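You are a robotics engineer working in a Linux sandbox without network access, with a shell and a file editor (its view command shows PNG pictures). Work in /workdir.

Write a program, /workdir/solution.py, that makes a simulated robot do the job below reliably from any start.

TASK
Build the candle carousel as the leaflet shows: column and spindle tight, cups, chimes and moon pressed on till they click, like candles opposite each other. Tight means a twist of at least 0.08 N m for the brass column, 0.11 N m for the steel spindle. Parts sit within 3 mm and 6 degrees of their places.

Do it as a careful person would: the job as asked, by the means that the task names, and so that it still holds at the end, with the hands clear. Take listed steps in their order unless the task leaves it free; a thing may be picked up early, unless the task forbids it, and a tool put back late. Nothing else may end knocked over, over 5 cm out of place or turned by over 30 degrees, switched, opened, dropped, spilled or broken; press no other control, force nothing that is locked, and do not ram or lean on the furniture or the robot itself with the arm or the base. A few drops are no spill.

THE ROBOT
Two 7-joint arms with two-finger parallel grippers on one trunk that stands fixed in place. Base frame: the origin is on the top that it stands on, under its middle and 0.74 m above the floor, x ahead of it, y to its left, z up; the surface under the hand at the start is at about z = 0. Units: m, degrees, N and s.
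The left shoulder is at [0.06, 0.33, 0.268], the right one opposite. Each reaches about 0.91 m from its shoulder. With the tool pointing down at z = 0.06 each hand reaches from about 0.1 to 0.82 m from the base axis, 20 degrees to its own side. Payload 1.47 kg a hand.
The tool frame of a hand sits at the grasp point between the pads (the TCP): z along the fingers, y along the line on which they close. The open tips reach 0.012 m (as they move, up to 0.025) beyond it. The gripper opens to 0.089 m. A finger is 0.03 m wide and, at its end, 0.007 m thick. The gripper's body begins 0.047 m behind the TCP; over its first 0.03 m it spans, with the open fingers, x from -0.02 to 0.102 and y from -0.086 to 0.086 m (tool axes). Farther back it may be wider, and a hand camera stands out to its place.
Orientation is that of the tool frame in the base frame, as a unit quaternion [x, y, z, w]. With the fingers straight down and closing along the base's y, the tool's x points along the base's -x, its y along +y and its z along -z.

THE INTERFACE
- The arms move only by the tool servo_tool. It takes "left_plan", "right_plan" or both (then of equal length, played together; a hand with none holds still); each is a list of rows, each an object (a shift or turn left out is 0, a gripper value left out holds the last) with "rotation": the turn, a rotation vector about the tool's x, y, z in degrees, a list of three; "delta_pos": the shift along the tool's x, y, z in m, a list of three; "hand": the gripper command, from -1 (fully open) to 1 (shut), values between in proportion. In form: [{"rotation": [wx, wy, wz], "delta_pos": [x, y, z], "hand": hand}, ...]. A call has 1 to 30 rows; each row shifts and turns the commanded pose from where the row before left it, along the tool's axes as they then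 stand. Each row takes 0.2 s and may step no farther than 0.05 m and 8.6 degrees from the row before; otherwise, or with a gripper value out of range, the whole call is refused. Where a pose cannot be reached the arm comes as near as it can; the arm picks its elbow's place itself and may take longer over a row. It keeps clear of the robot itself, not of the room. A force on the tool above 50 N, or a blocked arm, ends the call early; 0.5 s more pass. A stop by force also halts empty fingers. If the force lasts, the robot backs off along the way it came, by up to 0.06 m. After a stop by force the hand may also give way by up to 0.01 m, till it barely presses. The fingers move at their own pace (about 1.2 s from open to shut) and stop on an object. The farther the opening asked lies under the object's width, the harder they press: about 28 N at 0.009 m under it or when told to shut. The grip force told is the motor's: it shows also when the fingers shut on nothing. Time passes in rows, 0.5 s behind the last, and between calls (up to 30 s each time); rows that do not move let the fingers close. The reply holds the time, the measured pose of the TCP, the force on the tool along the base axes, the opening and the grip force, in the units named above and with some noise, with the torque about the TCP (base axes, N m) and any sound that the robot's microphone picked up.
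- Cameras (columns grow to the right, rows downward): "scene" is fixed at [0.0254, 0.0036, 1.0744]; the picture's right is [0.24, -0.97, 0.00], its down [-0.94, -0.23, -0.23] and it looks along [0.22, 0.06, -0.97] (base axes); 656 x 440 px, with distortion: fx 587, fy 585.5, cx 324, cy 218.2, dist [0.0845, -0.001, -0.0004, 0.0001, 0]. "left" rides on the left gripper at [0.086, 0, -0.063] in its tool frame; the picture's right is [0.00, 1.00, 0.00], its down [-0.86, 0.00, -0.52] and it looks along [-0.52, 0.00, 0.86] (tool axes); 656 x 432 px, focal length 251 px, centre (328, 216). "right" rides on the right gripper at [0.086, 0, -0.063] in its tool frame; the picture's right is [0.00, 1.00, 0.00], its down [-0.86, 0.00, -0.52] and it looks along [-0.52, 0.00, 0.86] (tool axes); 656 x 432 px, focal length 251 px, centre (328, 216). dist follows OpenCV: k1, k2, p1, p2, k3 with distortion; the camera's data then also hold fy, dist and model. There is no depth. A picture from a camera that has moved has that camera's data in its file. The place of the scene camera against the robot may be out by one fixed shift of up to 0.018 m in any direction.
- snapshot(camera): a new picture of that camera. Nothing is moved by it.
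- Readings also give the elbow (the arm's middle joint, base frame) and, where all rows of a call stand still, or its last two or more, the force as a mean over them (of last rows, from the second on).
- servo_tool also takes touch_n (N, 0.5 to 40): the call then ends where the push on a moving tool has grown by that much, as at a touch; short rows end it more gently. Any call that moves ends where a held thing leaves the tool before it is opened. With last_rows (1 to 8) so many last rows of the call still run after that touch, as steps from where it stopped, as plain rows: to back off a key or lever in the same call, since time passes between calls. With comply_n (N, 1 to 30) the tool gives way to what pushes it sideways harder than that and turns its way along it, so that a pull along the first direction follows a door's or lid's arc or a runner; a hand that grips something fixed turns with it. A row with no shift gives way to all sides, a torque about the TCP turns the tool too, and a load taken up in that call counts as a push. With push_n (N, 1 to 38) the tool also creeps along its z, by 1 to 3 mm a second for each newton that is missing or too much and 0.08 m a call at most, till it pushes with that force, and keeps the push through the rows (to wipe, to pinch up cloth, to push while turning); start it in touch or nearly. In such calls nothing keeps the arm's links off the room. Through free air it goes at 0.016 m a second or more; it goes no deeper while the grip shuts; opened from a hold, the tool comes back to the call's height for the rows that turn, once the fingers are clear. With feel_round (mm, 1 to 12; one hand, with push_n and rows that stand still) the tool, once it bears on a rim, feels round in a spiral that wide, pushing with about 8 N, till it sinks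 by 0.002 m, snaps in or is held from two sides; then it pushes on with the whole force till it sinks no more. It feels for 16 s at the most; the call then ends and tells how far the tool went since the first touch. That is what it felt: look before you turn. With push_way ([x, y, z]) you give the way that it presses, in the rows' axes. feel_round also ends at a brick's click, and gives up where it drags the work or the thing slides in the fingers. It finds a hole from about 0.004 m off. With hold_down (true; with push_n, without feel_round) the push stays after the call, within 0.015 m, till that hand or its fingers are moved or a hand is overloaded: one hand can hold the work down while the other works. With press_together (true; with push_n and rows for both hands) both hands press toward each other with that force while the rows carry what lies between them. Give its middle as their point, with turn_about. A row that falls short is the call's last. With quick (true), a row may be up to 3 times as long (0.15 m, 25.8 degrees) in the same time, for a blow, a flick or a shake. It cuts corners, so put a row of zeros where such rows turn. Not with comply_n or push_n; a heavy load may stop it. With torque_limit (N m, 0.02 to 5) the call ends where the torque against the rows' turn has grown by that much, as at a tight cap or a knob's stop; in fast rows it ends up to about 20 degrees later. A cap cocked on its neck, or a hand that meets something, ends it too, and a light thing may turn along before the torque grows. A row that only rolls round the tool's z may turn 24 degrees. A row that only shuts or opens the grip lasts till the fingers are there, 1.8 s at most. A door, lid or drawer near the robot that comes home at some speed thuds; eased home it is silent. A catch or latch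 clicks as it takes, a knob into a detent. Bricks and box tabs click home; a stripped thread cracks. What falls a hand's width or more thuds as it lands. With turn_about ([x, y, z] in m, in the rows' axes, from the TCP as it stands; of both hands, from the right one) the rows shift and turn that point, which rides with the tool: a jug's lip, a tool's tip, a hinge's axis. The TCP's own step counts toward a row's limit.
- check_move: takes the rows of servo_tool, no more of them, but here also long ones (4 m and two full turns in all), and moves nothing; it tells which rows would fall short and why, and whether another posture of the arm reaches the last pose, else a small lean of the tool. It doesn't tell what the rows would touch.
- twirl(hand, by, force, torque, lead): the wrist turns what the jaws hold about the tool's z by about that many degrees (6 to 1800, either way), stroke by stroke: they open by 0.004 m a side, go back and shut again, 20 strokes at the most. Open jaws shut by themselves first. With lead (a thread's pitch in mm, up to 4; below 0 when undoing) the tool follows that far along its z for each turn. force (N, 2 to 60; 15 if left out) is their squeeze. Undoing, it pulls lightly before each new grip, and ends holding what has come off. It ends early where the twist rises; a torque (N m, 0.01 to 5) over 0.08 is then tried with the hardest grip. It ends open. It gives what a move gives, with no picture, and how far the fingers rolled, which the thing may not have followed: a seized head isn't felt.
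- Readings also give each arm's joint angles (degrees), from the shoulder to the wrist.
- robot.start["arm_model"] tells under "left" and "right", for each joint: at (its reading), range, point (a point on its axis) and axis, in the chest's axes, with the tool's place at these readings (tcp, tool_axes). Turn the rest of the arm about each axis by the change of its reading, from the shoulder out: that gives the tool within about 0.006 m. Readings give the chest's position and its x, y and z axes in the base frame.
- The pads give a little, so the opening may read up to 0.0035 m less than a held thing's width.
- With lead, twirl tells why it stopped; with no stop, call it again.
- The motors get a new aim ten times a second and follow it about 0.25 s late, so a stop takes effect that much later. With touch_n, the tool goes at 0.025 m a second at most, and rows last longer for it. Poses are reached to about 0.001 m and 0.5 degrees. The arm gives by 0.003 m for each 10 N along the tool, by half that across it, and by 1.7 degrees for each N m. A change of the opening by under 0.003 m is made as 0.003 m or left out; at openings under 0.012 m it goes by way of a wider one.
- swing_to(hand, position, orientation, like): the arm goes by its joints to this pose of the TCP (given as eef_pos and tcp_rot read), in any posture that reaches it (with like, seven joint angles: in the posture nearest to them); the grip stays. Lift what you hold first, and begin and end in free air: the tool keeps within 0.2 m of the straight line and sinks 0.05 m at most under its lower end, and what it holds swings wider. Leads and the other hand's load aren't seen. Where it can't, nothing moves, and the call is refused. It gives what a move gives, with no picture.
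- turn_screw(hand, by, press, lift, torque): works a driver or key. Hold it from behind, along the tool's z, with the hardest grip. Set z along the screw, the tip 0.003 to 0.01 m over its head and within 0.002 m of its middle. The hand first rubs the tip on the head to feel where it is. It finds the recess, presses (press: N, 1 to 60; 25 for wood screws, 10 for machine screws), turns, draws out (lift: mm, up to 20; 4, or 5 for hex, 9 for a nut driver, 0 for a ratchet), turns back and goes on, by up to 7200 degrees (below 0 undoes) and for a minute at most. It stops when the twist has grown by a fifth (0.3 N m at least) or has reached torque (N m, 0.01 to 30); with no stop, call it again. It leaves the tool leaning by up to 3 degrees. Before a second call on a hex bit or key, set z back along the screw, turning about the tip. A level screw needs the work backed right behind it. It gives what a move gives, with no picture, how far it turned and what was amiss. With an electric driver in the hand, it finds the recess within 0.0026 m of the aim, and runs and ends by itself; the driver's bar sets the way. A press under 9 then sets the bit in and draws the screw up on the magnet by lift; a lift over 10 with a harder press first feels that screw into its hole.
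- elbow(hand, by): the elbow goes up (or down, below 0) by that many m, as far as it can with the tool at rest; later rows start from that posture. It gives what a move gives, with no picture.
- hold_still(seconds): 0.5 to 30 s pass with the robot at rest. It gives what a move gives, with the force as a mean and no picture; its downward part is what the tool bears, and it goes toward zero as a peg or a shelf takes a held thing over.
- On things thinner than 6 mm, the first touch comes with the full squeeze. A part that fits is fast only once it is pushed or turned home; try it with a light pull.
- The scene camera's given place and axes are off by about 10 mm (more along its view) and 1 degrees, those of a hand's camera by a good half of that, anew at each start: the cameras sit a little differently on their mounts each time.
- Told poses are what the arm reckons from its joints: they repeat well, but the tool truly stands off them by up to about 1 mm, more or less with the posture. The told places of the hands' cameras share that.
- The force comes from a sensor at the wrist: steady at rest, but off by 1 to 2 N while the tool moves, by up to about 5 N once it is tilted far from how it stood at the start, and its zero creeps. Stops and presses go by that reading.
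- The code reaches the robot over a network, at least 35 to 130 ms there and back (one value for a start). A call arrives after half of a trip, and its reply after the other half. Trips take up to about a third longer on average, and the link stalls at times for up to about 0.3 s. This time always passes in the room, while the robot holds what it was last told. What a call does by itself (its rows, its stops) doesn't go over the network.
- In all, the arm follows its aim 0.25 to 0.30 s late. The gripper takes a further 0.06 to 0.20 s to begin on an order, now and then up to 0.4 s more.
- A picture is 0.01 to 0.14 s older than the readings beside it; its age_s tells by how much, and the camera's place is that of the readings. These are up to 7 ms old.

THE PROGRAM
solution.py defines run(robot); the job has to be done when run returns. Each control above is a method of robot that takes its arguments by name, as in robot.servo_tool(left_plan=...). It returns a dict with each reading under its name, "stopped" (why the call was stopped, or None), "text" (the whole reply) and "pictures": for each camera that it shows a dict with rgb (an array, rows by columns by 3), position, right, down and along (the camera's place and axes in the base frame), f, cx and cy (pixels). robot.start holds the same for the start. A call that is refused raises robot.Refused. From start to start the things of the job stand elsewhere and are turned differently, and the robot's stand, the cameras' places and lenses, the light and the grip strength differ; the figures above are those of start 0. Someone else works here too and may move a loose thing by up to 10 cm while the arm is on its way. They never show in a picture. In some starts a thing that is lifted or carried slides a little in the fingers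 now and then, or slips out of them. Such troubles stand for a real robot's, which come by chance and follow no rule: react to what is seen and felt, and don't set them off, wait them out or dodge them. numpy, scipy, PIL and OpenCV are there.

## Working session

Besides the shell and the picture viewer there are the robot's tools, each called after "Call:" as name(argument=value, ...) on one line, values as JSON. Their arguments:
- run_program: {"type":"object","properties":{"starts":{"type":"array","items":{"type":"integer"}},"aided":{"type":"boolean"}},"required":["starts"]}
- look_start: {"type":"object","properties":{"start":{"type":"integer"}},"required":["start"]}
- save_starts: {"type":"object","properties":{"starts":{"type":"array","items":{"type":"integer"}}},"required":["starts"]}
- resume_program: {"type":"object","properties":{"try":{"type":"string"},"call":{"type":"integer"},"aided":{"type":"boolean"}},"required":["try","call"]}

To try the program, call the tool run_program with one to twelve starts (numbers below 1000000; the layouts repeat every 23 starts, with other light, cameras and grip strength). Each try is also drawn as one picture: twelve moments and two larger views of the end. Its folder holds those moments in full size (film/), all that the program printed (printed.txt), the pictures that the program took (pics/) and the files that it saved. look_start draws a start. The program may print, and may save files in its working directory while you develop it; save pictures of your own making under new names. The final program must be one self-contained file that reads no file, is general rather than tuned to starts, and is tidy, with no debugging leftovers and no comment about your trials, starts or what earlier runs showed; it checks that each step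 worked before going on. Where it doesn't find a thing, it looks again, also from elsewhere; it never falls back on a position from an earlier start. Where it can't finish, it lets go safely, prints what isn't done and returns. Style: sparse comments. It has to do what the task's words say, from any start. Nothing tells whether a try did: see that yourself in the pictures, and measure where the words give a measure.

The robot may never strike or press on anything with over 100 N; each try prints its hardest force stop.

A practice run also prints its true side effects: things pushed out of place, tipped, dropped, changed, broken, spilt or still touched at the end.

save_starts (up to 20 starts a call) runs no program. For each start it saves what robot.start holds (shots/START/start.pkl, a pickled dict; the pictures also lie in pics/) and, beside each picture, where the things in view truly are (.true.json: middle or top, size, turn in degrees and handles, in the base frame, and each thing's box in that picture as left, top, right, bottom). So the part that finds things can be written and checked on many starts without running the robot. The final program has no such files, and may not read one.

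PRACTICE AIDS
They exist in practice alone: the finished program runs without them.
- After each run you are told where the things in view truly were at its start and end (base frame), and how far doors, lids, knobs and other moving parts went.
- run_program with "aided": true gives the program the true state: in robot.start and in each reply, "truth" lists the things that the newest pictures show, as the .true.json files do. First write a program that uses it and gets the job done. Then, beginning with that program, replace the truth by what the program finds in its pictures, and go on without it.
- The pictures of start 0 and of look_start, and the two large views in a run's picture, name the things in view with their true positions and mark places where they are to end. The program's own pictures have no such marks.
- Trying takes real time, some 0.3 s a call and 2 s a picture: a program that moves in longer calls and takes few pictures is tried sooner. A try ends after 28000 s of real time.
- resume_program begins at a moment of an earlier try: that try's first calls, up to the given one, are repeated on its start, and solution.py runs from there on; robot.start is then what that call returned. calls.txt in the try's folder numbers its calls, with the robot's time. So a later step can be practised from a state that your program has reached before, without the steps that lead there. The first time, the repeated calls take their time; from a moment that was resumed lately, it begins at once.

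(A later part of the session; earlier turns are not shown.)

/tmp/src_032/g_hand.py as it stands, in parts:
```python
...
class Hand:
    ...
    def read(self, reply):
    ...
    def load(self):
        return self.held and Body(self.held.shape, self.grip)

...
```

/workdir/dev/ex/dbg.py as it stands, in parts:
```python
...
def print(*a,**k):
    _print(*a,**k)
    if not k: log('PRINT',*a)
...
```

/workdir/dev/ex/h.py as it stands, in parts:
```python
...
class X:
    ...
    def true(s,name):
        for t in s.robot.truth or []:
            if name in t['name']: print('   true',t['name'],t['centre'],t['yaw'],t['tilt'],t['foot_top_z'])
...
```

```bash
cd /workdir && for d in runs/032_start*; do echo "$(basename $d) $(grep '< face' $d/log.txt | tail -1 | cut -d' ' -f5-)"; done; ls runs/032_start27/pics | head -3; ls runs/032_start27/pics | grep -c true; ls shots/0/pics | head; python3 - <<'E'
import json,glob
f=glob.glob('/workdir/shots/0/pics/*scene*true.json')[0]
j=json.load(open(f)); print(type(j)); 
print(json.dumps(j)[:1500])
E
```

```text
032_start23 [258.6 69.7 158.4] y117.9 t1.0 seat yaw 61.7 0.71 cpu 1.4
032_start24 [293.0 38.0 157.5] y-87.9 t2.6 seat yaw -121.4 0.75 cpu 1.3
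032_start26 [331.5 35.6 157.9] y100.3 t2.0 seat yaw 90.5 0.68 cpu 1.4
032_start27 [295.0 47.0 157.8] y35.6 t0.8 seat yaw 32.1 0.67 cpu 1.2
032_start28 [348.4 -58.6 157.6] y160.3 t1.3 seat yaw 149.0 0.62 cpu 1.2
032_start34 [333.4 48.6 158.5] y-179.6 t0.4 seat yaw 95.8 0.66 cpu 1.4
032_start35 [321.1 -82.4 157.6] y58.6 t3.2 seat yaw -30.5 0.67 cpu 1.4
032_start36 [350.4 -124.0 157.9] y-109.0 t0.8 seat yaw -115.2 0.68 cpu 1.3
032_start37 [367.8 -91.8 157.6] y-100.2 t2.8 seat yaw -154.0 0.70 cpu 1.2
032_start40 [360.4 -86.3 157.9] y-81.9 t3.3 seat yaw -85.4 0.70 cpu 1.2
032_start52 [335.9 32.0 158.3] y141.7 t1.2 seat yaw 88.5 0.69 cpu 1.4
032_start54 [287.0 -128.5 157.5] y-92.4 t1.3 seat yaw -90.8 0.61 cpu 1.6
000_left.json
000_left.png
000_right.json
0
000_left.json
000_left.png
000_left.true.json
000_right.json
000_right.png
000_right.true.json
000_scene.json
000_scene.png
000_scene.true.json
<class 'dict'>
{"time_s": 0.0, "things": [{"name": "carousel base", "centre": [0.259, 0.071, 0.013], "size": [0.156, 0.156, 0.025], "yaw": -34.0, "tilt": 0, "foot_top_z": [0.0, 0.025], "box": [278, 174, 362, 256]}, {"name": "purple spell candle", "centre": [0.205, 0.416, 0.054], "size": [0.013, 0.013, 0.1], "yaw": -90.0, "tilt": 0, "foot_top_z": [0.004, 0.104], "box": [111, 186, 135, 204]}, {"name": "white spell candle", "centre": [0.275, 0.416, 0.054], "size": [0.013, 0.013, 0.1], "yaw": -90.0, "tilt": 0, "foot_top_z": [0.004, 0.104], "box": [123, 148, 145, 169]}, {"name": "purple spell candle", "centre": [0.345, 0.416, 0.054], "size": [0.013, 0.013, 0.1], "yaw": -90.0, "tilt": 0, "foot_top_z": [0.004, 0.104], "box": [134, 111, 156, 135]}, {"name": "white spell candle", "centre": [0.415, 0.416, 0.054], "size": [0.013, 0.013, 0.1], "yaw": -90.0, "tilt": 0, "foot_top_z": [0.004, 0.104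], "box": [145, 75, 166, 101]}, {"name": "bell bar", "centre": [0.172, -0.118, 0.028], "size": [0.098, 0.017, 0.019], "yaw": 103.0, "tilt": 0, "foot_top_z": [0.018, 0.037], "box": [384, 275, 440, 287]}, {"name": "rotor hub", "centre": [0.359, -0.094, 0.035], "size": [0.053, 0.05, 0.034], "yaw": -27.0, "tilt": 0, "foot_top_z": [0.018, 0.052], "box": [405, 164, 433, 194]}, {"name": "rotor vane", "centre": [0.071, -0.189, 0.01], "size": [0.074, 0.028, 0.029], "yaw": -135.0, "tilt": 90, "foot_top_z": [-0.011, 0.031], "box": [422, 326, 458, 364]}, {"name": "rotor vane", "centre": [0.252, -0.273, 0.02], "size": [0.074
```

```bash
cd /workdir && cat dev/src/a_geo.py; sed -n 60,170p dev/src/b_shape.py; sed -n 60,112p dev/src/d_kin.py; cat dev/build.py
```

```text
"""Builds the candle carousel with two arms, guided by the hand cameras."""
import collections
import copy
import functools
import itertools

import cv2
import numpy as np
from scipy.linalg import block_diag
from scipy.spatial import ConvexHull, cKDTree
from scipy.spatial.transform import Rotation

MM = 0.001
HANDS = ("left", "right")
OTHER = {"left": "right", "right": "left"}
EX, EY, EZ = np.eye(3)


# ---------------------------------------------------------------- geometry

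def unit(v):
    v = np.asarray(v, float)
    return v / np.maximum(np.linalg.norm(v, axis=-1, keepdims=True), 1e-12)


def norm(v):
    return np.linalg.norm(v, axis=-1)


def frame(rot=None, pos=(0, 0, 0)):
    T = np.eye(4)
    if rot is not None:
        T[:3, :3] = rot
    T[:3, 3] = pos
    return T


def shift(x=0.0, y=0.0, z=0.0):
    return frame(None, (x, y, z))


def turn(axis, degrees):
    return frame(Rotation.from_rotvec(unit(axis) * np.radians(degrees)).as_matrix())


def twist(v):
    return frame(Rotation.from_rotvec(v[3:6]).as_matrix(), v[:3])


def untwist(T):
    return np.r_[T[:3, 3], Rotation.from_matrix(T[:3, :3]).as_rotvec()]


def inv(T):
    return frame(T[:3, :3].T, -T[:3, :3].T @ T[:3, 3])


def apply(T, points):
    return np.asarray(points, float) @ T[:3, :3].T + T[:3, 3]


def moved(T, by):
    return shift(*by) @ T


def angle(a, b):
    return np.degrees(np.arccos(np.clip(np.sum(unit(a) * unit(b), -1), -1, 1)))


def apart(A, B):
    """Distance and angle between two poses."""
    v = untwist(inv(A) @ B)
    return norm(v[:3]), np.degrees(norm(v[3:]))


def yaw_of(T):
    return np.degrees(np.arctan2(T[1, 0] - T[0, 1], T[0, 0] + T[1, 1]))


def tilt_of(T):
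    return angle(T[:3, 2], EZ)


def upright(pos, yaw=0.0):
    return moved(turn(EZ, yaw), pos)


def aligning(a, b):
    """The smallest rotation that takes direction a to b."""
    axis = np.cross(a, b)
    if norm(axis) < 1e-9:
        axis = np.cross(a, [0.6, 0.48, 0.64])
    return turn(axis, angle(a, b))


def between(A, B, s):
    rot = Rotation.from_matrix(A[:3, :3].T @ B[:3, :3]).as_rotvec()
    return frame(A[:3, :3] @ Rotation.from_rotvec(rot * s).as_matrix(), A[:3, 3] + s * (B[:3, 3] - A[:3, 3]))


def steps(A, B, length, degrees):
    distance, turned = apart(A, B)
    n = int(max(1, np.ceil(distance / length - 1e-6), np.ceil(turned / degrees - 1e-6)))
    return [between(A, B, (i + 1) / n) for i in range(n)]


def alike(A, B):
    distance, turned = apart(A, B)
    return distance < 0.007 and turned < 9


def wrapped(degrees):
    return (degrees + 180) % 360 - 180


def cross_matrix(w):
    return np.array([[0, -w[2], w[1]], [w[2], 0, -w[0]], [-w[1], w[0], 0]])


DOWN = frame(np.diag([-1.0, 1.0, -1.0]))


def pointing(yaw, lean=0.0, roll=0.0):
    """Tool pointing down with its camera behind it as seen along yaw, leaning forward and sideways."""
    return turn(EZ, yaw) @ turn(EY, -lean) @ turn(EX, roll) @ DOWN
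        self.radius = norm(self.corners - self.middle).max()
        skin = np.vstack([self.corners] + [along(a, b, spacing * MM) for a, b, *_ in self.ridges()])
        self.skin = skin[np.unique(np.floor(skin / (spacing * MM)), axis=0, return_index=True)[1]]

    def ridges(self):
        """Ends of each edge, the normals of its two faces, and its piece."""
        for number, (points, hull) in enumerate(zip(self.pieces, self.hulls)):
            for i, (corners, beside) in enumerate(zip(hull.simplices, hull.neighbors)):
                for k, j in enumerate(beside):
                    n1, n2 = hull.equations[i, :3], hull.equations[j, :3]
                    if j > i and n1 @ n2 < 0.9998:
                        yield points[corners[k - 1]], points[corners[k - 2]], n1, n2, number

    def depth(self, points):
        return outside(self.planes, self.first, points)

    def crossing(self, eye, points):
        """Where the lines from the eye (0) through the points (1) enter the solid; inf where they miss."""
        slope = ((points - eye) @ self.planes[:, :3].T).astype(np.float32)
        room = -(self.planes[:, :3] @ eye + self.planes[:, 3] + 0.1 * MM).astype(np.float32)
        t = room / np.where(np.abs(slope) < 1e-9, np.float32(1e-9), slope)
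        enter = np.maximum.reduceat(np.where(slope < 0, t, 0), self.first, 1)
        leave = np.minimum.reduceat(np.where(slope < 0, np.inf, t), self.first, 1)
        return np.where(enter < leave, enter, np.inf).min(1)


class Balls:
    def __init__(self, centres, radii):
        self.centres, self.radii, self.middle = centres, radii, centres.mean(0)
        self.radius = (norm(centres - self.middle) + radii).max()

    def crossing(self, eye, points):
        ahead = unit(points - eye) @ (self.centres - eye).T
        inside = self.radii ** 2 - norm(self.centres - eye) ** 2 + ahead ** 2
        enter = ahead - np.sqrt(np.maximum(inside, 0))
        return np.where((inside > 0) & (enter > 0), enter, np.inf).min(1) / norm(points - eye)


class Shape(Solid):
    """A solid with samples along every edge that can show in a picture.

    marks are (outline, face normal, tone): holes and painted lines, darker (-1) or brighter (+1) inside.
    """

    def __init__(self, pieces, marks=(), tone=0, spacing=1.3):
        super().__init__(pieces, 2.5 * spacing)
        rows = []
        for a, b, n1, n2, number in self.ridges():
            rest = unit(b - a), n1, n2, unit(n1 + n2), (n1 @ n2 < 0.5, tone, number)
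            rows += [(p, *rest) for p in along(a, b, spacing * MM)]
        for outline, normal, mark_tone in marks:
            outline, normal = np.asarray(outline) * MM, np.asarray(normal, float)
            for a, b in zip(outline, np.roll(outline, -1, 0)):
                out = unit(np.cross(b - a, normal))
                out *= np.sign(out @ (a - outline.mean(0)))
                rows += [(p, unit(b - a), normal, normal, out, (2, mark_tone, -1)) for p in along(a, b, spacing * MM)]
        rows = np.array(rows)
        mine = np.arange(len(pieces)) == rows[:, 5, 2:3]
        ways = rows[:, 4], rows[:, 2] - 0.9 * rows[:, 3], rows[:, 3] - 0.9 * rows[:, 2]
        buried = np.any([np.where(mine, 1, self.depth(rows[:, 0] + 0.15 * MM * w)).min(1) < 0 for w in ways], 0)
        rows = rows[np.where(rows[:, 5, 0] == 2, self.depth(rows[:, 0]).min(1) > -0.2 * MM, ~buried)]
        self.at, self.tangent, self.n1, self.n2, self.out = rows[:, :5].transpose(1, 0, 2).copy()
        self.crease, self.tone = rows[:, 5, 0], rows[:, 5, 1]
        self.turned = self.depth(apply(turn(EZ, 33), self.corners)).min(1).max() > MM

    def contour(self, eye, most=260):
        """The edge samples seen from the eye, and how surely each shows: 1 on the outer outline."""
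        sight = eye - self.at
        f1, f2 = (sight * self.n1).sum(1) > 0, (sight * self.n2).sum(1) > 0
        index = np.flatnonzero((f1 != f2) | (f1 & (self.crease > 0)))
        index = index[np.linspace(0, len(index) - 1, min(len(index), most)).astype(int)]
        hit = self.crossing(eye, self.at[index] + 0.25 * MM * self.out[index] * (self.crease[index, None] < 2))
        index, hit = index[hit > 1], hit[hit > 1]
        rim = (f1 != f2)[index]
        clear = (rim & ((hit - 1) * norm(sight[index]) > 3 * MM)) | (self.crease[index] == 2)
        return index, np.where(rim & np.isinf(hit), 1, np.where(clear, 0.6, 0.2))

    def tones(self, index, trust):
        return self.tone[index] * ((trust == 1) | (self.crease[index] == 2))

    def silhouettes(self):
        """For each of SIGHTS: points on the outer outline, their outward normals and the outline's length."""
        points, normals, lengths = [], [], []
        for sight in SIGHTS:
            index, trust = self.contour(self.middle + sight * max(0.25, 2 * self.radius), 160)
            index = index[trust == 1] if (trust == 1).any() else index
            across = np.cross(self.tangent[index], sight)
            run = np.cumsum(norm(across))
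            picks = np.searchsorted(run, (np.arange(28) + 0.5) / 28 * run[-1])
            index, across = index[picks], unit(across[picks])
            points.append(self.at[index])
            normals.append(across * np.sign((across * self.out[index]).sum(1, keepdims=True)))
            flat = self.corners @ aligning(EZ, sight)[:3, :2]
            lengths.append(ConvexHull(flat).area)
        return np.float32(points), np.float32(normals), np.array(lengths) / np.max(lengths)

    def rests(self):
        """The shape's own directions that can point down when it lies still, and a share for each."""
        centre = np.average([p.mean(0) for p in self.pieces], 0, [h.volume for h in self.hulls])
        faces = ConvexHull(self.corners - centre).equations
        faces = faces[np.unique(faces.round(3), axis=0, return_index=True)[1]]
        feet = -faces[:, 3:] * faces[:, :3]
        steady = ((feet @ faces[:, :3].T + faces[:, 3]).max(1) < 0.7 * MM) & (faces[:, 3] > -0.023)
        downs = np.vstack([-EZ, faces[steady, :3]])
        alike = downs @ downs.T > 0.85 if self.turned else np.abs(downs[:, 2] - downs[:, 2:]) < 0.2
        share = 1 / alike.sum(1) + (np.arange(len(downs)) == 0)
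        return downs, share / share.sum()
        """Joint angles near q that reach the targets, and which of them do."""
        q = np.array(q, float)
        for i in range(rounds + 1):
            L = self.links(q)
            T = L[:, 7] @ self.tool
            rot = Rotation.from_matrix(targets[..., :3, :3] @ T[:, :3, :3].transpose(0, 2, 1)).as_rotvec()
            miss = np.c_[targets[..., :3, 3] - T[:, :3, 3], 0.25 * rot]
            if i == rounds or norm(miss).max(initial=0) < 2e-5:
                return q, norm(miss) < 3e-4
            w = (L[:, :7, :3, :3] @ self.axes[:, :, None])[..., 0]
            p = (L[:, :7, :3, :3] @ self.points[:, :, None])[..., 0] + L[:, :7, :3, 3]
            J = np.concatenate([np.cross(w, T[:, None, :3, 3] - p), 0.25 * w], 2)
            damping = (1e-5 + 0.02 * norm(miss))[:, None, None] * np.eye(6)
            step = np.degrees(J @ np.linalg.solve(J.transpose(0, 2, 1) @ J + damping, miss[..., None]))[..., 0]
            q += step / np.maximum(1, np.abs(step).max(1, keepdims=True) / 25)

    def room(self, q):
        return np.minimum(q - self.low, self.high - q).min(-1)

    def awkwardness(self, q):
        tight = np.maximum(0, 25 - np.minimum(q - self.low, self.high - q))
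        straight_wrist = np.maximum(0, 25 - np.abs(q[..., 5]))
        elbow = self.balls(q)[:, 16, 2]
        twisted = (q[..., 2] / 150) ** 2 + (q[..., 4] / 170) ** 2 + 0.8 * (q[..., 5] < 0)
        return ((tight ** 2).sum(-1) + straight_wrist ** 2) / 300 + 8 * np.maximum(0, 0.52 - elbow) + twisted

    def postures(self, target, near=None):
        """Different joint sets that reach the target, within the joints' ranges."""
        wrist = apply(target, (0, 0, -0.2)) - self.shoulder
        bearing = np.degrees(np.arctan2(wrist[1], wrist[0]))
        side = self.side
        seeds = np.array([(side * (bearing - swivel), -10, side * swivel, 125, roll, 60 if abs(roll) < 100 else -30, 0)
                          for swivel in (-60, -30, 0, 30, 60) for roll in (-150, -70, 0, 70, 150)], float)
        rot = Rotation.from_matrix(self.pose(seeds)[:, :3, :3].transpose(0, 2, 1) @ target[:3, :3]).as_quat()
        seeds[:, 6] = side * np.degrees(2 * np.arctan2(rot[:, 2], rot[:, 3]))
        if near is not None:
            seeds = np.vstack([near, seeds])
        q, reached = self.solve(target, seeds)
        q = (q + 178) % 360 - 178
        q[:, 3] = (q[:, 3] + 90) % 360 - 90
        return q[reached & (self.room(q) > 4)]

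    def follow(self, q, poses):
        """The postures passed on straight lines through the poses from each of q; NaN where that fails."""
        path, here = [q], poses[0]
        for pose in poses[1:]:
            for T in steps(here, pose, 0.04, 20):
                q, reached = self.solve(T, q, 8)
                path.append(np.where((reached & (self.room(q) > 4))[:, None], q, np.nan))
            here = pose
        return np.stack(path, 1)
import glob,sys
src=''.join(open(f).read() for f in sorted(glob.glob('/workdir/dev/src/*.py')))
for n in sys.argv[1:]: src+='\n\n'+(n+'\n' if '=' in n else open('/workdir/dev/ex/%s.py'%n).read())
compile(src,'solution.py','exec'); open('/workdir/solution.py','w').write(src); print(len(src.splitlines()),'lines')
```

```bash
cd /workdir && cat dev/src/e_fit.py dev/src/h_find.py
```

```text
# ---------------------------------------------------------------- pictures and edge fitting

def adjoint(T):
    R = T[:3, :3]
    return np.block([[R, cross_matrix(T[:3, 3]) @ R], [np.zeros((3, 3)), R]])


def spread(mm, degrees):
    return np.r_[np.broadcast_to(mm, 3) * MM, np.radians(np.broadcast_to(degrees, 3))]


def doubt(mm, degrees, pivot=np.eye(4)):
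    """How firmly a pose is known, from its spread along and about the axes of a pivot that is fixed to it."""
    scaled = adjoint(inv(pivot)) / spread(mm, degrees)[:, None]
    return scaled.T @ scaled


class Pose:
    def __init__(self, T=np.eye(4)):
        self.T = T


class Body(Pose):
    """In a fit, a body may ride on another, its carrier, at a seat in that one's frame."""

    def __init__(self, shape, T=np.eye(4), carrier=None):
        super().__init__(T)
        self.shape, self.carrier, self.seat = shape, carrier, carrier and inv(carrier.T) @ T

    def middle(self):
        return apply(self.T, self.shape.middle)

    def skin(self, most=9999):
        return apply(self.T, self.shape.skin[::1 + len(self.shape.skin) // most])


def hidden(eye, points, others):
    """Which of the points the others hide from the eye."""
    rays, reach, hid = unit(points - eye), norm(points - eye), np.zeros(len(points), bool)
    for other in others:
        to_middle = other.middle() - eye
        near = ~hid & (norm(to_middle - (rays @ to_middle)[:, None] * rays) < other.shape.radius)
        near &= reach > norm(to_middle) - other.shape.radius
        if near.any():
            back = inv(other.T)
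            hid[near] = other.shape.crossing(apply(back, eye), apply(back, points[near])) < 0.995
    return hid


class View:
    """One picture; mount corrects the told place of the camera on its hand, error that of the hand."""

    def __init__(self, picture, mount):
        self.rgb = cv2.GaussianBlur(picture["rgb"].astype(np.float32), (0, 0), 0.6)
        axes = np.c_[picture["right"], picture["down"], picture["along"]]
        self.told = frame(Rotation.from_matrix(axes).as_matrix(), picture["position"])
        self.f, self.centre = picture["f"], np.array([picture["cx"], picture["cy"]]) - 0.5
        self.size = np.array(self.rgb.shape[1::-1])
        self.mount, self.error = mount, Pose()
        self.gripper, self.fingers, self.screens, self.masks = None, [], [], {}

    def camera(self, for_fingers=False):
        return self.told @ self.mount.T if for_fingers else self.told @ self.mount.T @ self.error.T

    def eye(self):
        return self.camera()[:3, 3]

    def pixels(self, local):
        return local[..., :2] / np.maximum(local[..., 2:], 1e-3) * self.f + self.centre

    def project(self, points):
        return self.pixels(apply(inv(self.camera()), points))

    def within(self, uv, margin=3):
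        return ((uv > margin) & (uv < self.size - 1 - margin)).all(-1)

    def ground(self, uv, z):
        """Where the pixels' rays meet the level z."""
        C = self.camera()
        rays = np.c_[(np.atleast_2d(uv) - self.centre) / self.f, np.ones(np.size(uv) // 2)] @ C[:3, :3].T
        return C[:3, 3] + rays * (z - C[2, 3]) / np.minimum(rays[:, 2:], -1e-3)

    def sample(self, uv, image=None):
        uv = uv.astype(np.float32)
        return cv2.remap(self.rgb if image is None else image, uv[..., 0], uv[..., 1], cv2.INTER_LINEAR,
                         borderMode=cv2.BORDER_REPLICATE)

    def streaks(self):
        """Sharp edges, however faint, as a blurred field of their doubled directions; soft shadows are left out."""
        light = np.log(self.rgb + 25)
        light -= cv2.GaussianBlur(light, (0, 0), 3)
        x, y = (cv2.Sobel(light, -1, *order) / 8 for order in ((1, 0), (0, 1)))
        field = cv2.GaussianBlur(np.dstack([(x * x - y * y).mean(2), (2 * x * y).mean(2), (x * x + y * y).mean(2)]), (0, 0), 1)
        return cv2.GaussianBlur(field[..., :2] / (field[..., 2:] + 0.008 ** 2), (0, 0), 1.5)

    def covered(self, others):
        """Pixels in which the robot or the others hide the table."""
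        key = tuple(others)
        if key not in self.masks:
            uv = np.stack(np.meshgrid(*(np.arange(4, n, 8) for n in self.size)), -1)
            hid = hidden(self.eye(), self.ground(uv.reshape(-1, 2), 0.002), [self.gripper, *self.screens, *others])
            self.masks[key] = cv2.dilate(hid.reshape(uv.shape[:2]).astype(np.uint8), np.ones((3, 3), np.uint8))
        return cv2.resize(self.masks[key] * np.uint8(255), tuple(self.size)) > 200

    def contour(self, body, others=(), most=260):
        T = inv(self.camera()) @ body.T
        if T[2, 3] + body.shape.radius < 0.02:
            return np.zeros(0, int), np.zeros(0)
        index, trust = body.shape.contour(inv(T)[:3, 3], most)
        local = apply(T, body.shape.at[index])
        seen = self.within(self.pixels(local)) & (local[:, 2] > 0.02)
        index, trust = index[seen], trust[seen]
        others = [o for o in (*self.fingers, *self.screens, *others) if o is not body]
        seen = ~hidden(self.eye(), apply(body.T, body.shape.at[index]), others)
        return index[seen], trust[seen]

    def lines(self, body, index):
        """The samples in the camera's frame, their pixels and the outward normals there."""
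        T = inv(self.camera(body in self.fingers)) @ body.T
        local = apply(T, body.shape.at[index])
        uv = self.pixels(local)
        run = unit(self.pixels(local + 1e-4 * body.shape.tangent[index] @ T[:3, :3].T) - uv)
        out = self.pixels(local + 1e-4 * body.shape.out[index] @ T[:3, :3].T) - uv
        normal = run[:, ::-1] * (1, -1)
        return local, uv, normal * np.where((normal * out).sum(1, keepdims=True) < 0, -1, 1)

    def profile(self, uv, normal, reach, tone):
        """The offsets and contrasts of the edges across each sample, in steps of half a pixel."""
        steps = np.arange(-np.ceil(reach) - 1.5, np.ceil(reach) + 1.6, 0.5)
        line = uv[:, None] + steps[:, None] * normal[:, None]
        side = normal[:, None, ::-1] * (1, -1)
        colour = (self.sample(line) + self.sample(line + side) + self.sample(line - side)) / 3
        change = colour[:, 2:] - colour[:, :-2]
        slope, level = norm(change), colour[:, 1:-1] + 25
        relative = change / level
        contrast = np.sqrt(relative.mean(2) ** 2 + 9 * relative.var(2))
        contrast[change.sum(2) * tone[:, None] > 0] = 0
        before, here, after = slope[:, :-2], slope[:, 1:-1], slope[:, 2:]
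        offset = steps[2:-2] + 0.25 * np.clip((before - after) / np.minimum(before - 2 * here + after, -1e-6), -1, 1)
        return offset, contrast[:, 1:-1] * ((here >= before) & (here > after))

    def edges(self, uv, normal, reach, tone):
        """Offset and strength of the likeliest edge across each sample."""
        offset, contrast = self.profile(uv, normal, reach, tone)
        merit = strength_of(contrast) * (1 + 0.15 * np.log(contrast + 1e-3)) * np.exp(-0.7 * (offset / reach) ** 2)
        best = np.arange(len(uv)), merit.argmax(1)
        return offset[best], strength_of(contrast[best])

    def likeness(self, body, others, most=0.004):
        """How well the body's outline lies on edges (0 to 1) when it may be shifted by up to most."""
        index, trust = self.contour(body, others)
        if len(index) < 6:
            return 0.0
        _, uv, normal = self.lines(body, index)
        scale = self.f / norm(body.middle() - self.eye())
        shifts = np.stack(np.meshgrid(*[np.linspace(-most, most, 21)] * 2), -1).reshape(-1, 2)
        shifts = shifts[norm(shifts) <= most]
        contrast = self.profile(uv, normal, most * scale + 1, body.shape.tones(index, trust))[1]
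        lying = cv2.GaussianBlur(strength_of(contrast), (7, 1), 1.3) * 3.2
        across = np.rint((lying.shape[1] - 1) / 2 + 2 * scale * shifts @ normal.T).astype(int)
        return np.max(lying[np.arange(len(uv)), across] @ trust * (1 - 0.15 * (norm(shifts) / most) ** 2)) / (20 + trust.sum())


def strength_of(contrast):
    return contrast ** 2 / (contrast ** 2 + 0.05 ** 2)


def fit(sights, doubts, others=(), reaches=(6, 4, 3, 2, 1.5, 1.5), most=260):
    """Moves the poses that are in doubt until the bodies' edges lie on those in the views; sights are (view, body)."""
    free, first = list(doubts), [pose.T for pose in doubts]
    bodies = list(dict.fromkeys([*others, *(b for v, b in sights if b not in v.fingers)]))
    for reach in reaches:
        matches = []
        for view, body in sights:
            index, trust = view.contour(body, bodies, most)
            if len(index) > 5:
                _, uv, normal = view.lines(body, index)
                offset, strength = view.edges(uv, normal, reach, body.shape.tones(index, trust))
                weight = strength * trust * min(1, 60 / len(index))
                matches.append((view, body, index, uv + offset[:, None] * normal, normal, weight, trust > 0.5))
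        for _ in range(2):
            H = block_diag(*doubts.values())
            g = H @ np.concatenate([untwist(inv(pose.T) @ T) for pose, T in zip(free, first)])
            for view, body, index, found, normal, weight, outer in matches:
                finger, mover = body in view.fingers, body.carrier or body
                back = inv(view.camera(finger))
                local = apply(back @ body.T, body.shape.at[index])
                miss = ((found - view.pixels(local)) * normal).sum(1)
                a = view.f / local[:, 2:] * np.c_[normal, -(normal * local[:, :2]).sum(1) / local[:, 2]]
                J, links = np.c_[a, np.cross(local, a)], np.zeros((6, len(g)))
                for pose, link in ((mover, adjoint(back @ mover.T)), (view.mount, -np.eye(6)), (view.error, -np.eye(6) * (not finger))):
                    if pose in free:
                        links[:, 6 * free.index(pose):6 * free.index(pose) + 6] = link
                w = weight / (0.35 * reach) ** 2 / (1 + (miss / (0.45 * reach)) ** 2)
                # An outline may look a little wider or narrower than it is, which tells nothing of its distance.
                swell, blur = w * outer, 0.35 + 0.15 * MM * view.f / local[:, 2].mean()
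                weighted = links.T @ (J.T * w - np.outer(swell @ J, swell) / (swell.sum() + blur ** -2))
                H += weighted @ J @ links
                g += weighted @ miss
            for pose, step in zip(free, np.linalg.solve(H, g).reshape(-1, 6)):
                pose.T = pose.T @ twist(step)
            for body in bodies:
                body.T = body.carrier.T @ body.seat if body.carrier else body.T


def agreement(view, body, others=(), tolerance=0.8):
    """How much of the body's outline lies on edges in the view (0 to 1), and how long it is in samples."""
    index, trust = view.contour(body, others)
    index, trust = index[trust > 0.5], trust[trust > 0.5]
    if len(index) < 6:
        return 0.0, 0
    _, uv, normal = view.lines(body, index)
    offset, strength = view.edges(uv, normal, 2 * tolerance, body.shape.tones(index, trust))
    rare = np.exp(8 * (normal @ normal.T - 1)).sum(1) ** -0.7
    return float(np.average(strength * np.exp(-0.5 * (offset / tolerance) ** 2), weights=rare)), len(index)


def rating(views, body, others=(), tolerance=0.8):
    """How well the body's outline lies on edges in the views (0 to 1), and how many full views that rests on."""
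    found = np.array([agreement(view, body, others, tolerance) for view in views]).reshape(-1, 2)
    reach = np.array([norm(view.eye() - body.middle()) for view in views])
    weight = np.minimum(1, found[:, 1] / 50) * np.minimum(1, 0.3 / reach) ** 2
    return found[:, 0] @ weight / (weight.sum() + 1e-9), weight.sum()


# ---------------------------------------------------------------- finding things

# Weights on log red, green and blue by which each material stands out from wood.
TINTS = {"brass": (-2.8, 5.6, -2.8), "copper": (3.3, -4.3, 1), "purple": (2, -4, 2), "black": (-2, -1, 2),
         "pale": (-5.5, -2.2, 5.5), "dull": (0, 0, -3.5), "pine": (-4, 6, 0), "paper": (-2.5, 0.5, 2.5)}


class Search:
    """Looks for things of one material in several views."""

    def __init__(self, views, material, screens=()):
        self.views, self.rng, self.images = views, np.random.default_rng(0), []
        weights = np.float32([TINTS[material], TINTS["pale"], (1, 1, 1)])
        for view in views:
            light = np.log(cv2.GaussianBlur(view.rgb, (0, 0), 0.5) + 8)
            image = cv2.transform(light, weights)
            if material in ("pale", "dull"):
                image[..., 0] -= 4 * np.maximum(0, light @ np.float32(TINTS["purple"]) - 0.7)
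            image[view.covered(screens)] = np.nan
            self.images.append(image)

    def near(self, point, most=5):
        """The same search in the closest views that show the point."""
        ball = point + 0.015 * SIGHTS[None, ::20]
        shown = [i for i in range(len(self.views)) if np.isfinite(self.tint(i, ball)).mean() > 0.4]
        shown = sorted(shown, key=lambda i: norm(self.views[i].eye() - point))[:most]
        search = copy.copy(self)
        search.views, search.images = [self.views[i] for i in shown], [self.images[i] for i in shown]
        return search

    def sample(self, i, uv):
        uv = uv.astype(np.float32)
        return cv2.remap(self.images[i], uv[..., 0], uv[..., 1], cv2.INTER_LINEAR, borderValue=(np.nan,) * 3)

    def tint(self, i, points):
        return self.sample(i, self.views[i].project(points))[..., 0]

    def score(self, shape, poses, width):
        """How well the shape's outline parts the material from its surroundings in each of the poses."""
        points, normals, lengths = shape.silhouettes
        pairs = np.concatenate([points - width * normals, points + width * normals], 1).astype(np.float32)
        total = np.zeros(len(poses))
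        for i, view in enumerate(self.views):
            T = (inv(view.camera()) @ poses).astype(np.float32)
            middle = T[:, :3, :3] @ shape.middle + T[:, :3, 3]
            sight = ((-middle[:, None] @ T[:, :3, :3])[:, 0] @ SIGHTS.T).argmax(1)
            uv = view.pixels(pairs[sight] @ T[:, :3, :3].transpose(0, 2, 1) + T[:, None, :3, 3]).astype(np.float32)
            step = np.subtract(*np.split(self.sample(i, uv), 2, 1))
            contrast = np.clip(step[..., 0], -0.3, 1)
            if shape.radius < 0.06:
                # Metal also shows glints and dark reflections.
                other = np.minimum(1, np.maximum(step[..., 1], np.abs(step[..., 2])))
                contrast += np.maximum(0, np.where(contrast > -0.3, 0.7 * other - contrast, 0))
                inner, outer = np.split(uv, 2, 1)
                x, y = np.moveaxis(outer - inner, 2, 0)
                streak = view.sample((inner + outer) / 2, view.streaks)
                streak = (streak[..., 0] * (x * x - y * y) + streak[..., 1] * 2 * x * y) / (x * x + y * y + 1e-6)
                contrast = np.maximum(contrast, streak)
            total += np.nan_to_num(contrast - 0.3).mean(1) * lengths[sight] * np.minimum(1, 0.3 / norm(middle))
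        return total

    def climb(self, shape, poses, sigma, width, lines, rounds=7):
        """The best of the poses that are unlike each other, each improved by random steps of sigma that shrink."""
        poses, kept = poses[np.argsort(-self.score(shape, poses, width))[:40 * lines]], []
        size = min(shape.radius, 0.06)
        marks = np.c_[poses[:, :3, :3] @ shape.middle + poses[:, :3, 3], size * poses[:, :3, 2],
                      size * poses[:, :3, 0] * shape.turned]
        for i in range(len(poses)):
            if len(kept) < lines and (not kept or norm(marks[kept] - marks[i]).min() > 0.4 * size):
                kept.append(i)
        poses = poses[kept]
        for scale in np.geomspace(1, 0.25, rounds):
            step = self.rng.normal(size=(len(poses), 36, 6)) * sigma * scale * self.rng.random((len(poses), 36, 1))
            step[:, 0] = 0
            tries = jogged(np.repeat(poses, 36, 0), shape.middle, step.reshape(-1, 6))
            scores = self.score(shape, tries, width * scale ** 0.7).reshape(-1, 36)
            poses, best = tries[36 * np.arange(len(poses)) + scores.argmax(1)], scores.max(1)
        return poses[np.argsort(-best)], np.sort(best)[::-1]

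    def standing(self, shape, xs, ys, yaws=(0,)):
        """Likely poses of a large thing that stands on the table."""
        grid = np.array(list(itertools.product(np.arange(*xs, 0.014), np.arange(*ys, 0.014), yaws)))
        poses = np.tile(np.eye(4), (len(grid), 1, 1))
        poses[:, :3, :3], poses[:, :2, 3] = Rotation.from_euler("z", grid[:, 2:], degrees=True).as_matrix(), grid[:, :2]
        return self.climb(shape, poses, spread((10, 10, 0), (0, 0, 3)), 0.012, lines=6)[0]

    def seeds(self, floor, xs, ys):
        """Places in the area where the views agree that the material shows, the clearest first."""
        grid = np.stack(np.meshgrid(np.arange(*xs, 0.005), np.arange(*ys, 0.005), [0.0]), -1)[:, :, 0]
        grid[..., 2] = floor(grid)
        heights = np.array([0.005, 0.014, 0.03, 0.055])
        points = np.vstack([grid + height * EZ for height in heights]).astype(np.float32)
        total, count = np.zeros(points.shape[:2]), np.zeros(points.shape[:2])
        for view, image in zip(self.views, self.images):
            tint = image[..., 0]
            if np.isnan(tint[::8, ::8]).all():
                continue
            usual = np.nanmedian(tint[::8, ::8])
            small = np.clip(np.nan_to_num(tint[2::4, 2::4] - usual) * 30 + 128, 0, 255).astype(np.uint8)
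            usual = usual + (cv2.resize(cv2.medianBlur(small, 25).astype(np.float32), tint.shape[::-1]) - 128) / 30
            local = apply(inv(view.camera()), points)
            uv = view.pixels(local).astype(np.float32)
            shown = cv2.remap(np.clip(tint - usual, 0.1, 0.8), uv[..., 0], uv[..., 1], cv2.INTER_LINEAR, borderValue=np.nan)
            weight = ~np.isnan(shown) * np.minimum(1, 0.35 / norm(local)) ** 2
            total += np.nan_to_num(np.log(10 * shown)) * weight
            count += weight
        levels = np.array([cv2.GaussianBlur(level ** 3, (0, 0), 1.0) for level in np.split(total / (count + 0.7), 4)])
        clear = levels.max(0)
        peaks = (clear == cv2.dilate(clear, np.ones((7, 7), np.uint8))) & (clear > 0.25)
        return (grid[peaks] + heights[levels.argmax(0)[peaks], None] * EZ)[np.argsort(-clear[peaks])]

    def lying(self, kind, seed, floor, effort):
        """Likely shapes and poses of a part at the seed: upright, in a hole, in its other rests, and leaning."""
        whole, level, found = shape_of(kind), KINDS[kind][2], []
        downs, share = whole.rests
        ways = [(whole, True, 0, 1), (whole, False, 0, 2), (whole, False, 0.4, 1)]
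        if level and floor(seed) > 0.016:
            ways.append((shape_of(kind, level), True, 0, 1))
        for shape, upright, scatter, keep in ways:
            n = (600 if shape.turned else 200) * effort ** 2 // (1 + upright)
            down = unit(downs[self.rng.choice(len(downs), n, p=share) * (not upright)] + scatter * self.rng.normal(size=(n, 3)))
            tilts = Rotation.from_rotvec(unit(np.cross(down, -EZ) + (1e-9, 0, 0)) * np.radians(angle(down, -EZ))[:, None])
            poses = np.tile(np.eye(4), (n, 1, 1))
            poses[:, :3, :3] = (Rotation.from_euler("z", self.rng.uniform(0, 7, (n, 1))) * tilts).as_matrix()
            inner = (shape.middle + shape.skin[self.rng.integers(len(shape.skin), size=n)]) / 2
            poses[:, :3, 3] = seed + 0.004 * self.rng.normal(size=(n, 3)) - (poses[:, :3, :3] @ inner[:, :, None])[..., 0]
            poses[:, 2, 3] -= hovering(shape, poses, floor)
            sigma = spread((6, 6, 5), 20) if scatter else spread((6, 6, 0), (0, 0, 20) if upright else (6, 6, 20))
            poses, scores = self.climb(shape, poses, sigma, 0.004, 3 * effort * keep)
            found += [(score, shape, T) for score, T in zip(scores[:keep], poses)]
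        return [(shape, T) for score, shape, T in found if score > max(0, 0.65 * max(f[0] for f in found))]

    def spun(self, shape, T):
        """Likely poses that come of T by a good turn about one of the shape's own axes."""
        axes = T[:3, :3].T[self.rng.integers(3 if shape.turned else 2, size=400)]
        step = np.c_[0.003 * self.rng.normal(size=(400, 3)), axes * self.rng.uniform(0.5, 5.8, (400, 1))]
        poses = jogged(np.tile(T, (400, 1, 1)), shape.skin.mean(0), step)
        return self.climb(shape, poses, spread(4, 20), 0.003, 8)[0][:3]

    def parted(self, body, others):
        """The share of the body's outline along which the material ends."""
        shares = []
        for i, view in enumerate(self.views):
            index, trust = view.contour(body, others, 140)
            if (trust == 1).sum() > 5:
                local, _, normal = view.lines(body, index[trust == 1])
                across = np.c_[normal, np.zeros(len(normal))] * 0.002
                inside, outside = self.sample(i, view.pixels(np.stack([local - across, local + across])))[..., 0]
                shares += list(np.clip((inside - outside) / 0.4, 0, 1)[np.isfinite(inside - outside)])
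        return np.sum(shares) / (len(shares) + 10)


def jogged(poses, pivot, steps):
    """Each pose shifted, and turned about its point pivot, along the base's axes."""
    out = poses.copy()
    out[:, :3, :3] = Rotation.from_rotvec(steps[:, 3:]).as_matrix() @ poses[:, :3, :3]
    out[:, :3, 3] += steps[:, :3] + (poses[:, :3, :3] - out[:, :3, :3]) @ pivot
    return out


def hovering(shape, poses, floor):
    """How high the shape is above what lies under it."""
    corners = shape.skin[::1 + len(shape.skin) // 80] @ poses[:, :3, :3].transpose(0, 2, 1) + poses[:, None, :3, 3]
    return (corners[..., 2] - floor(corners)).min(1)
```

```bash
cd /workdir && grep -l 'REFUSED servo' runs/03*/log.txt runs/029*/log.txt | wc -l; grep -n "pointing(" dev/src/*.py | cut -c1-150; grep -n "standing(" dev/src/*.py | cut -c1-120; cat > /tmp/unused.py <<'E'
import ast,re,glob,collections
src=''.join(open(f).read() for f in sorted(glob.glob('/workdir/dev/src/*.py')))
t=ast.parse(src)
uses=collections.Counter()
for n in ast.walk(t):
    if isinstance(n,ast.Name) and isinstance(n.ctx,ast.Load): uses[n.id]+=1
    if isinstance(n,ast.Attribute) and isinstance(n.ctx,ast.Load): uses[n.attr]+=1
tops=set()
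for n in t.body:
    if isinstance(n,(ast.FunctionDef,ast.ClassDef)): tops.add(n.name)
for n in ast.walk(t):
    if isinstance(n,(ast.FunctionDef,ast.ClassDef)) and not uses[n.name] and not n.name.startswith('__'): print('unused def',n.name)
    if isinstance(n,ast.Attribute) and isinstance(n.ctx,ast.Store) and not uses[n.attr]: print('unused attr',n.attr)
    if isinstance(n,ast.FunctionDef):
        loads={m.id for m in ast.walk(n) if isinstance(m,ast.Name) and isinstance(m.ctx,ast.Load)}
        stores={m.id for m in ast.walk(n) if isinstance(m,ast.Name) and isinstance(m.ctx,ast.Store)}|{a.arg for a in n.args.args}
        for s in stores-loads-{'_','self'}: print('unused local',n.name,s)
        for s in stores&tops: print('shadows',n.name,s)
for n in t.body:
    if isinstance(n,ast.Assign):
        for m in ast.walk(n.targets[0]):
            if isinstance(m,ast.Name) and not uses[m.id]: print('unused const',m.id)
for i,l in enumerate(src.split('\n')):
    if len(l)>130: print('long',len(l),l.strip()[:60])
E
python3 /tmp/unused.py
```

```text
0
dev/src/a_geo.py:123:def pointing(yaw, lean=0.0, roll=0.0):
dev/src/g_hand.py:217:        places = [moved(pointing(-yaw * self.side, 60 * (z > 0.5)), (x, y * self.side, z))
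dev/src/k_plan.py:53:        attitude = pointing(yaw, lean)
dev/src/k_plan.py:146:        eye = apply(hand.facing(middle, distance, pointing(heading + yaw, lean)), hand.camera[:3, 3])
dev/src/k_plan.py:149:        options += [(cost + 3 * (far - 1), hand.facing(middle, distance * far, pointing(heading + yaw, lean)))
dev/src/l_cell.py:469:        hand.line(moved(pointing(yaw_of(hand.T @ inv(DOWN))), (*axis, hand.tool[2, 3])), step=0.004)
dev/src/h_find.py:82:    def standing(self, shape, xs, ys, yaws=(0,)):
dev/src/i_scene.py:141:        base = Part("base", search.standing(shape_of("base"), (0.12, 0.52), (-0.3, 0.25))[0])
dev/src/i_scene.py:152:        things = [Body(shape_of("board"), pine.standing(shape_of("board"), (0.2, 0.47), ys)[0])
dev/src/i_scene.py:154:        things += [Body(shape_of("leaflet"), paper.standing(shape_of("leaflet"), (0.42, 0.62), (-
shadows jogged steps
shadows picks run
shadows drags run
shadows silhouettes run
shadows silhouettes picks
shadows rests alike
shadows lines run
shadows profile steps
shadows servo run
shadows lying upright
shadows parted outside
shadows locate_wall steps
shadows approach run
shadows pick run
shadows hand_over run
long 136 for pose, link in ((mover, adjoint(back @ mover.T)), (view.m
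long 133 shifts = [by for by in shifts if min(space.around(part.shape
long 132 part, views = self.inspect(min(self.loose(kind), key=lambda 
long 131 hand.servo([hand.aim] * 4 + steps(hand.aim, moved(hand.aim, 
long 137 elif self.insert(hand, host, seat, [(0, 0, 0), *offsets]) an
```

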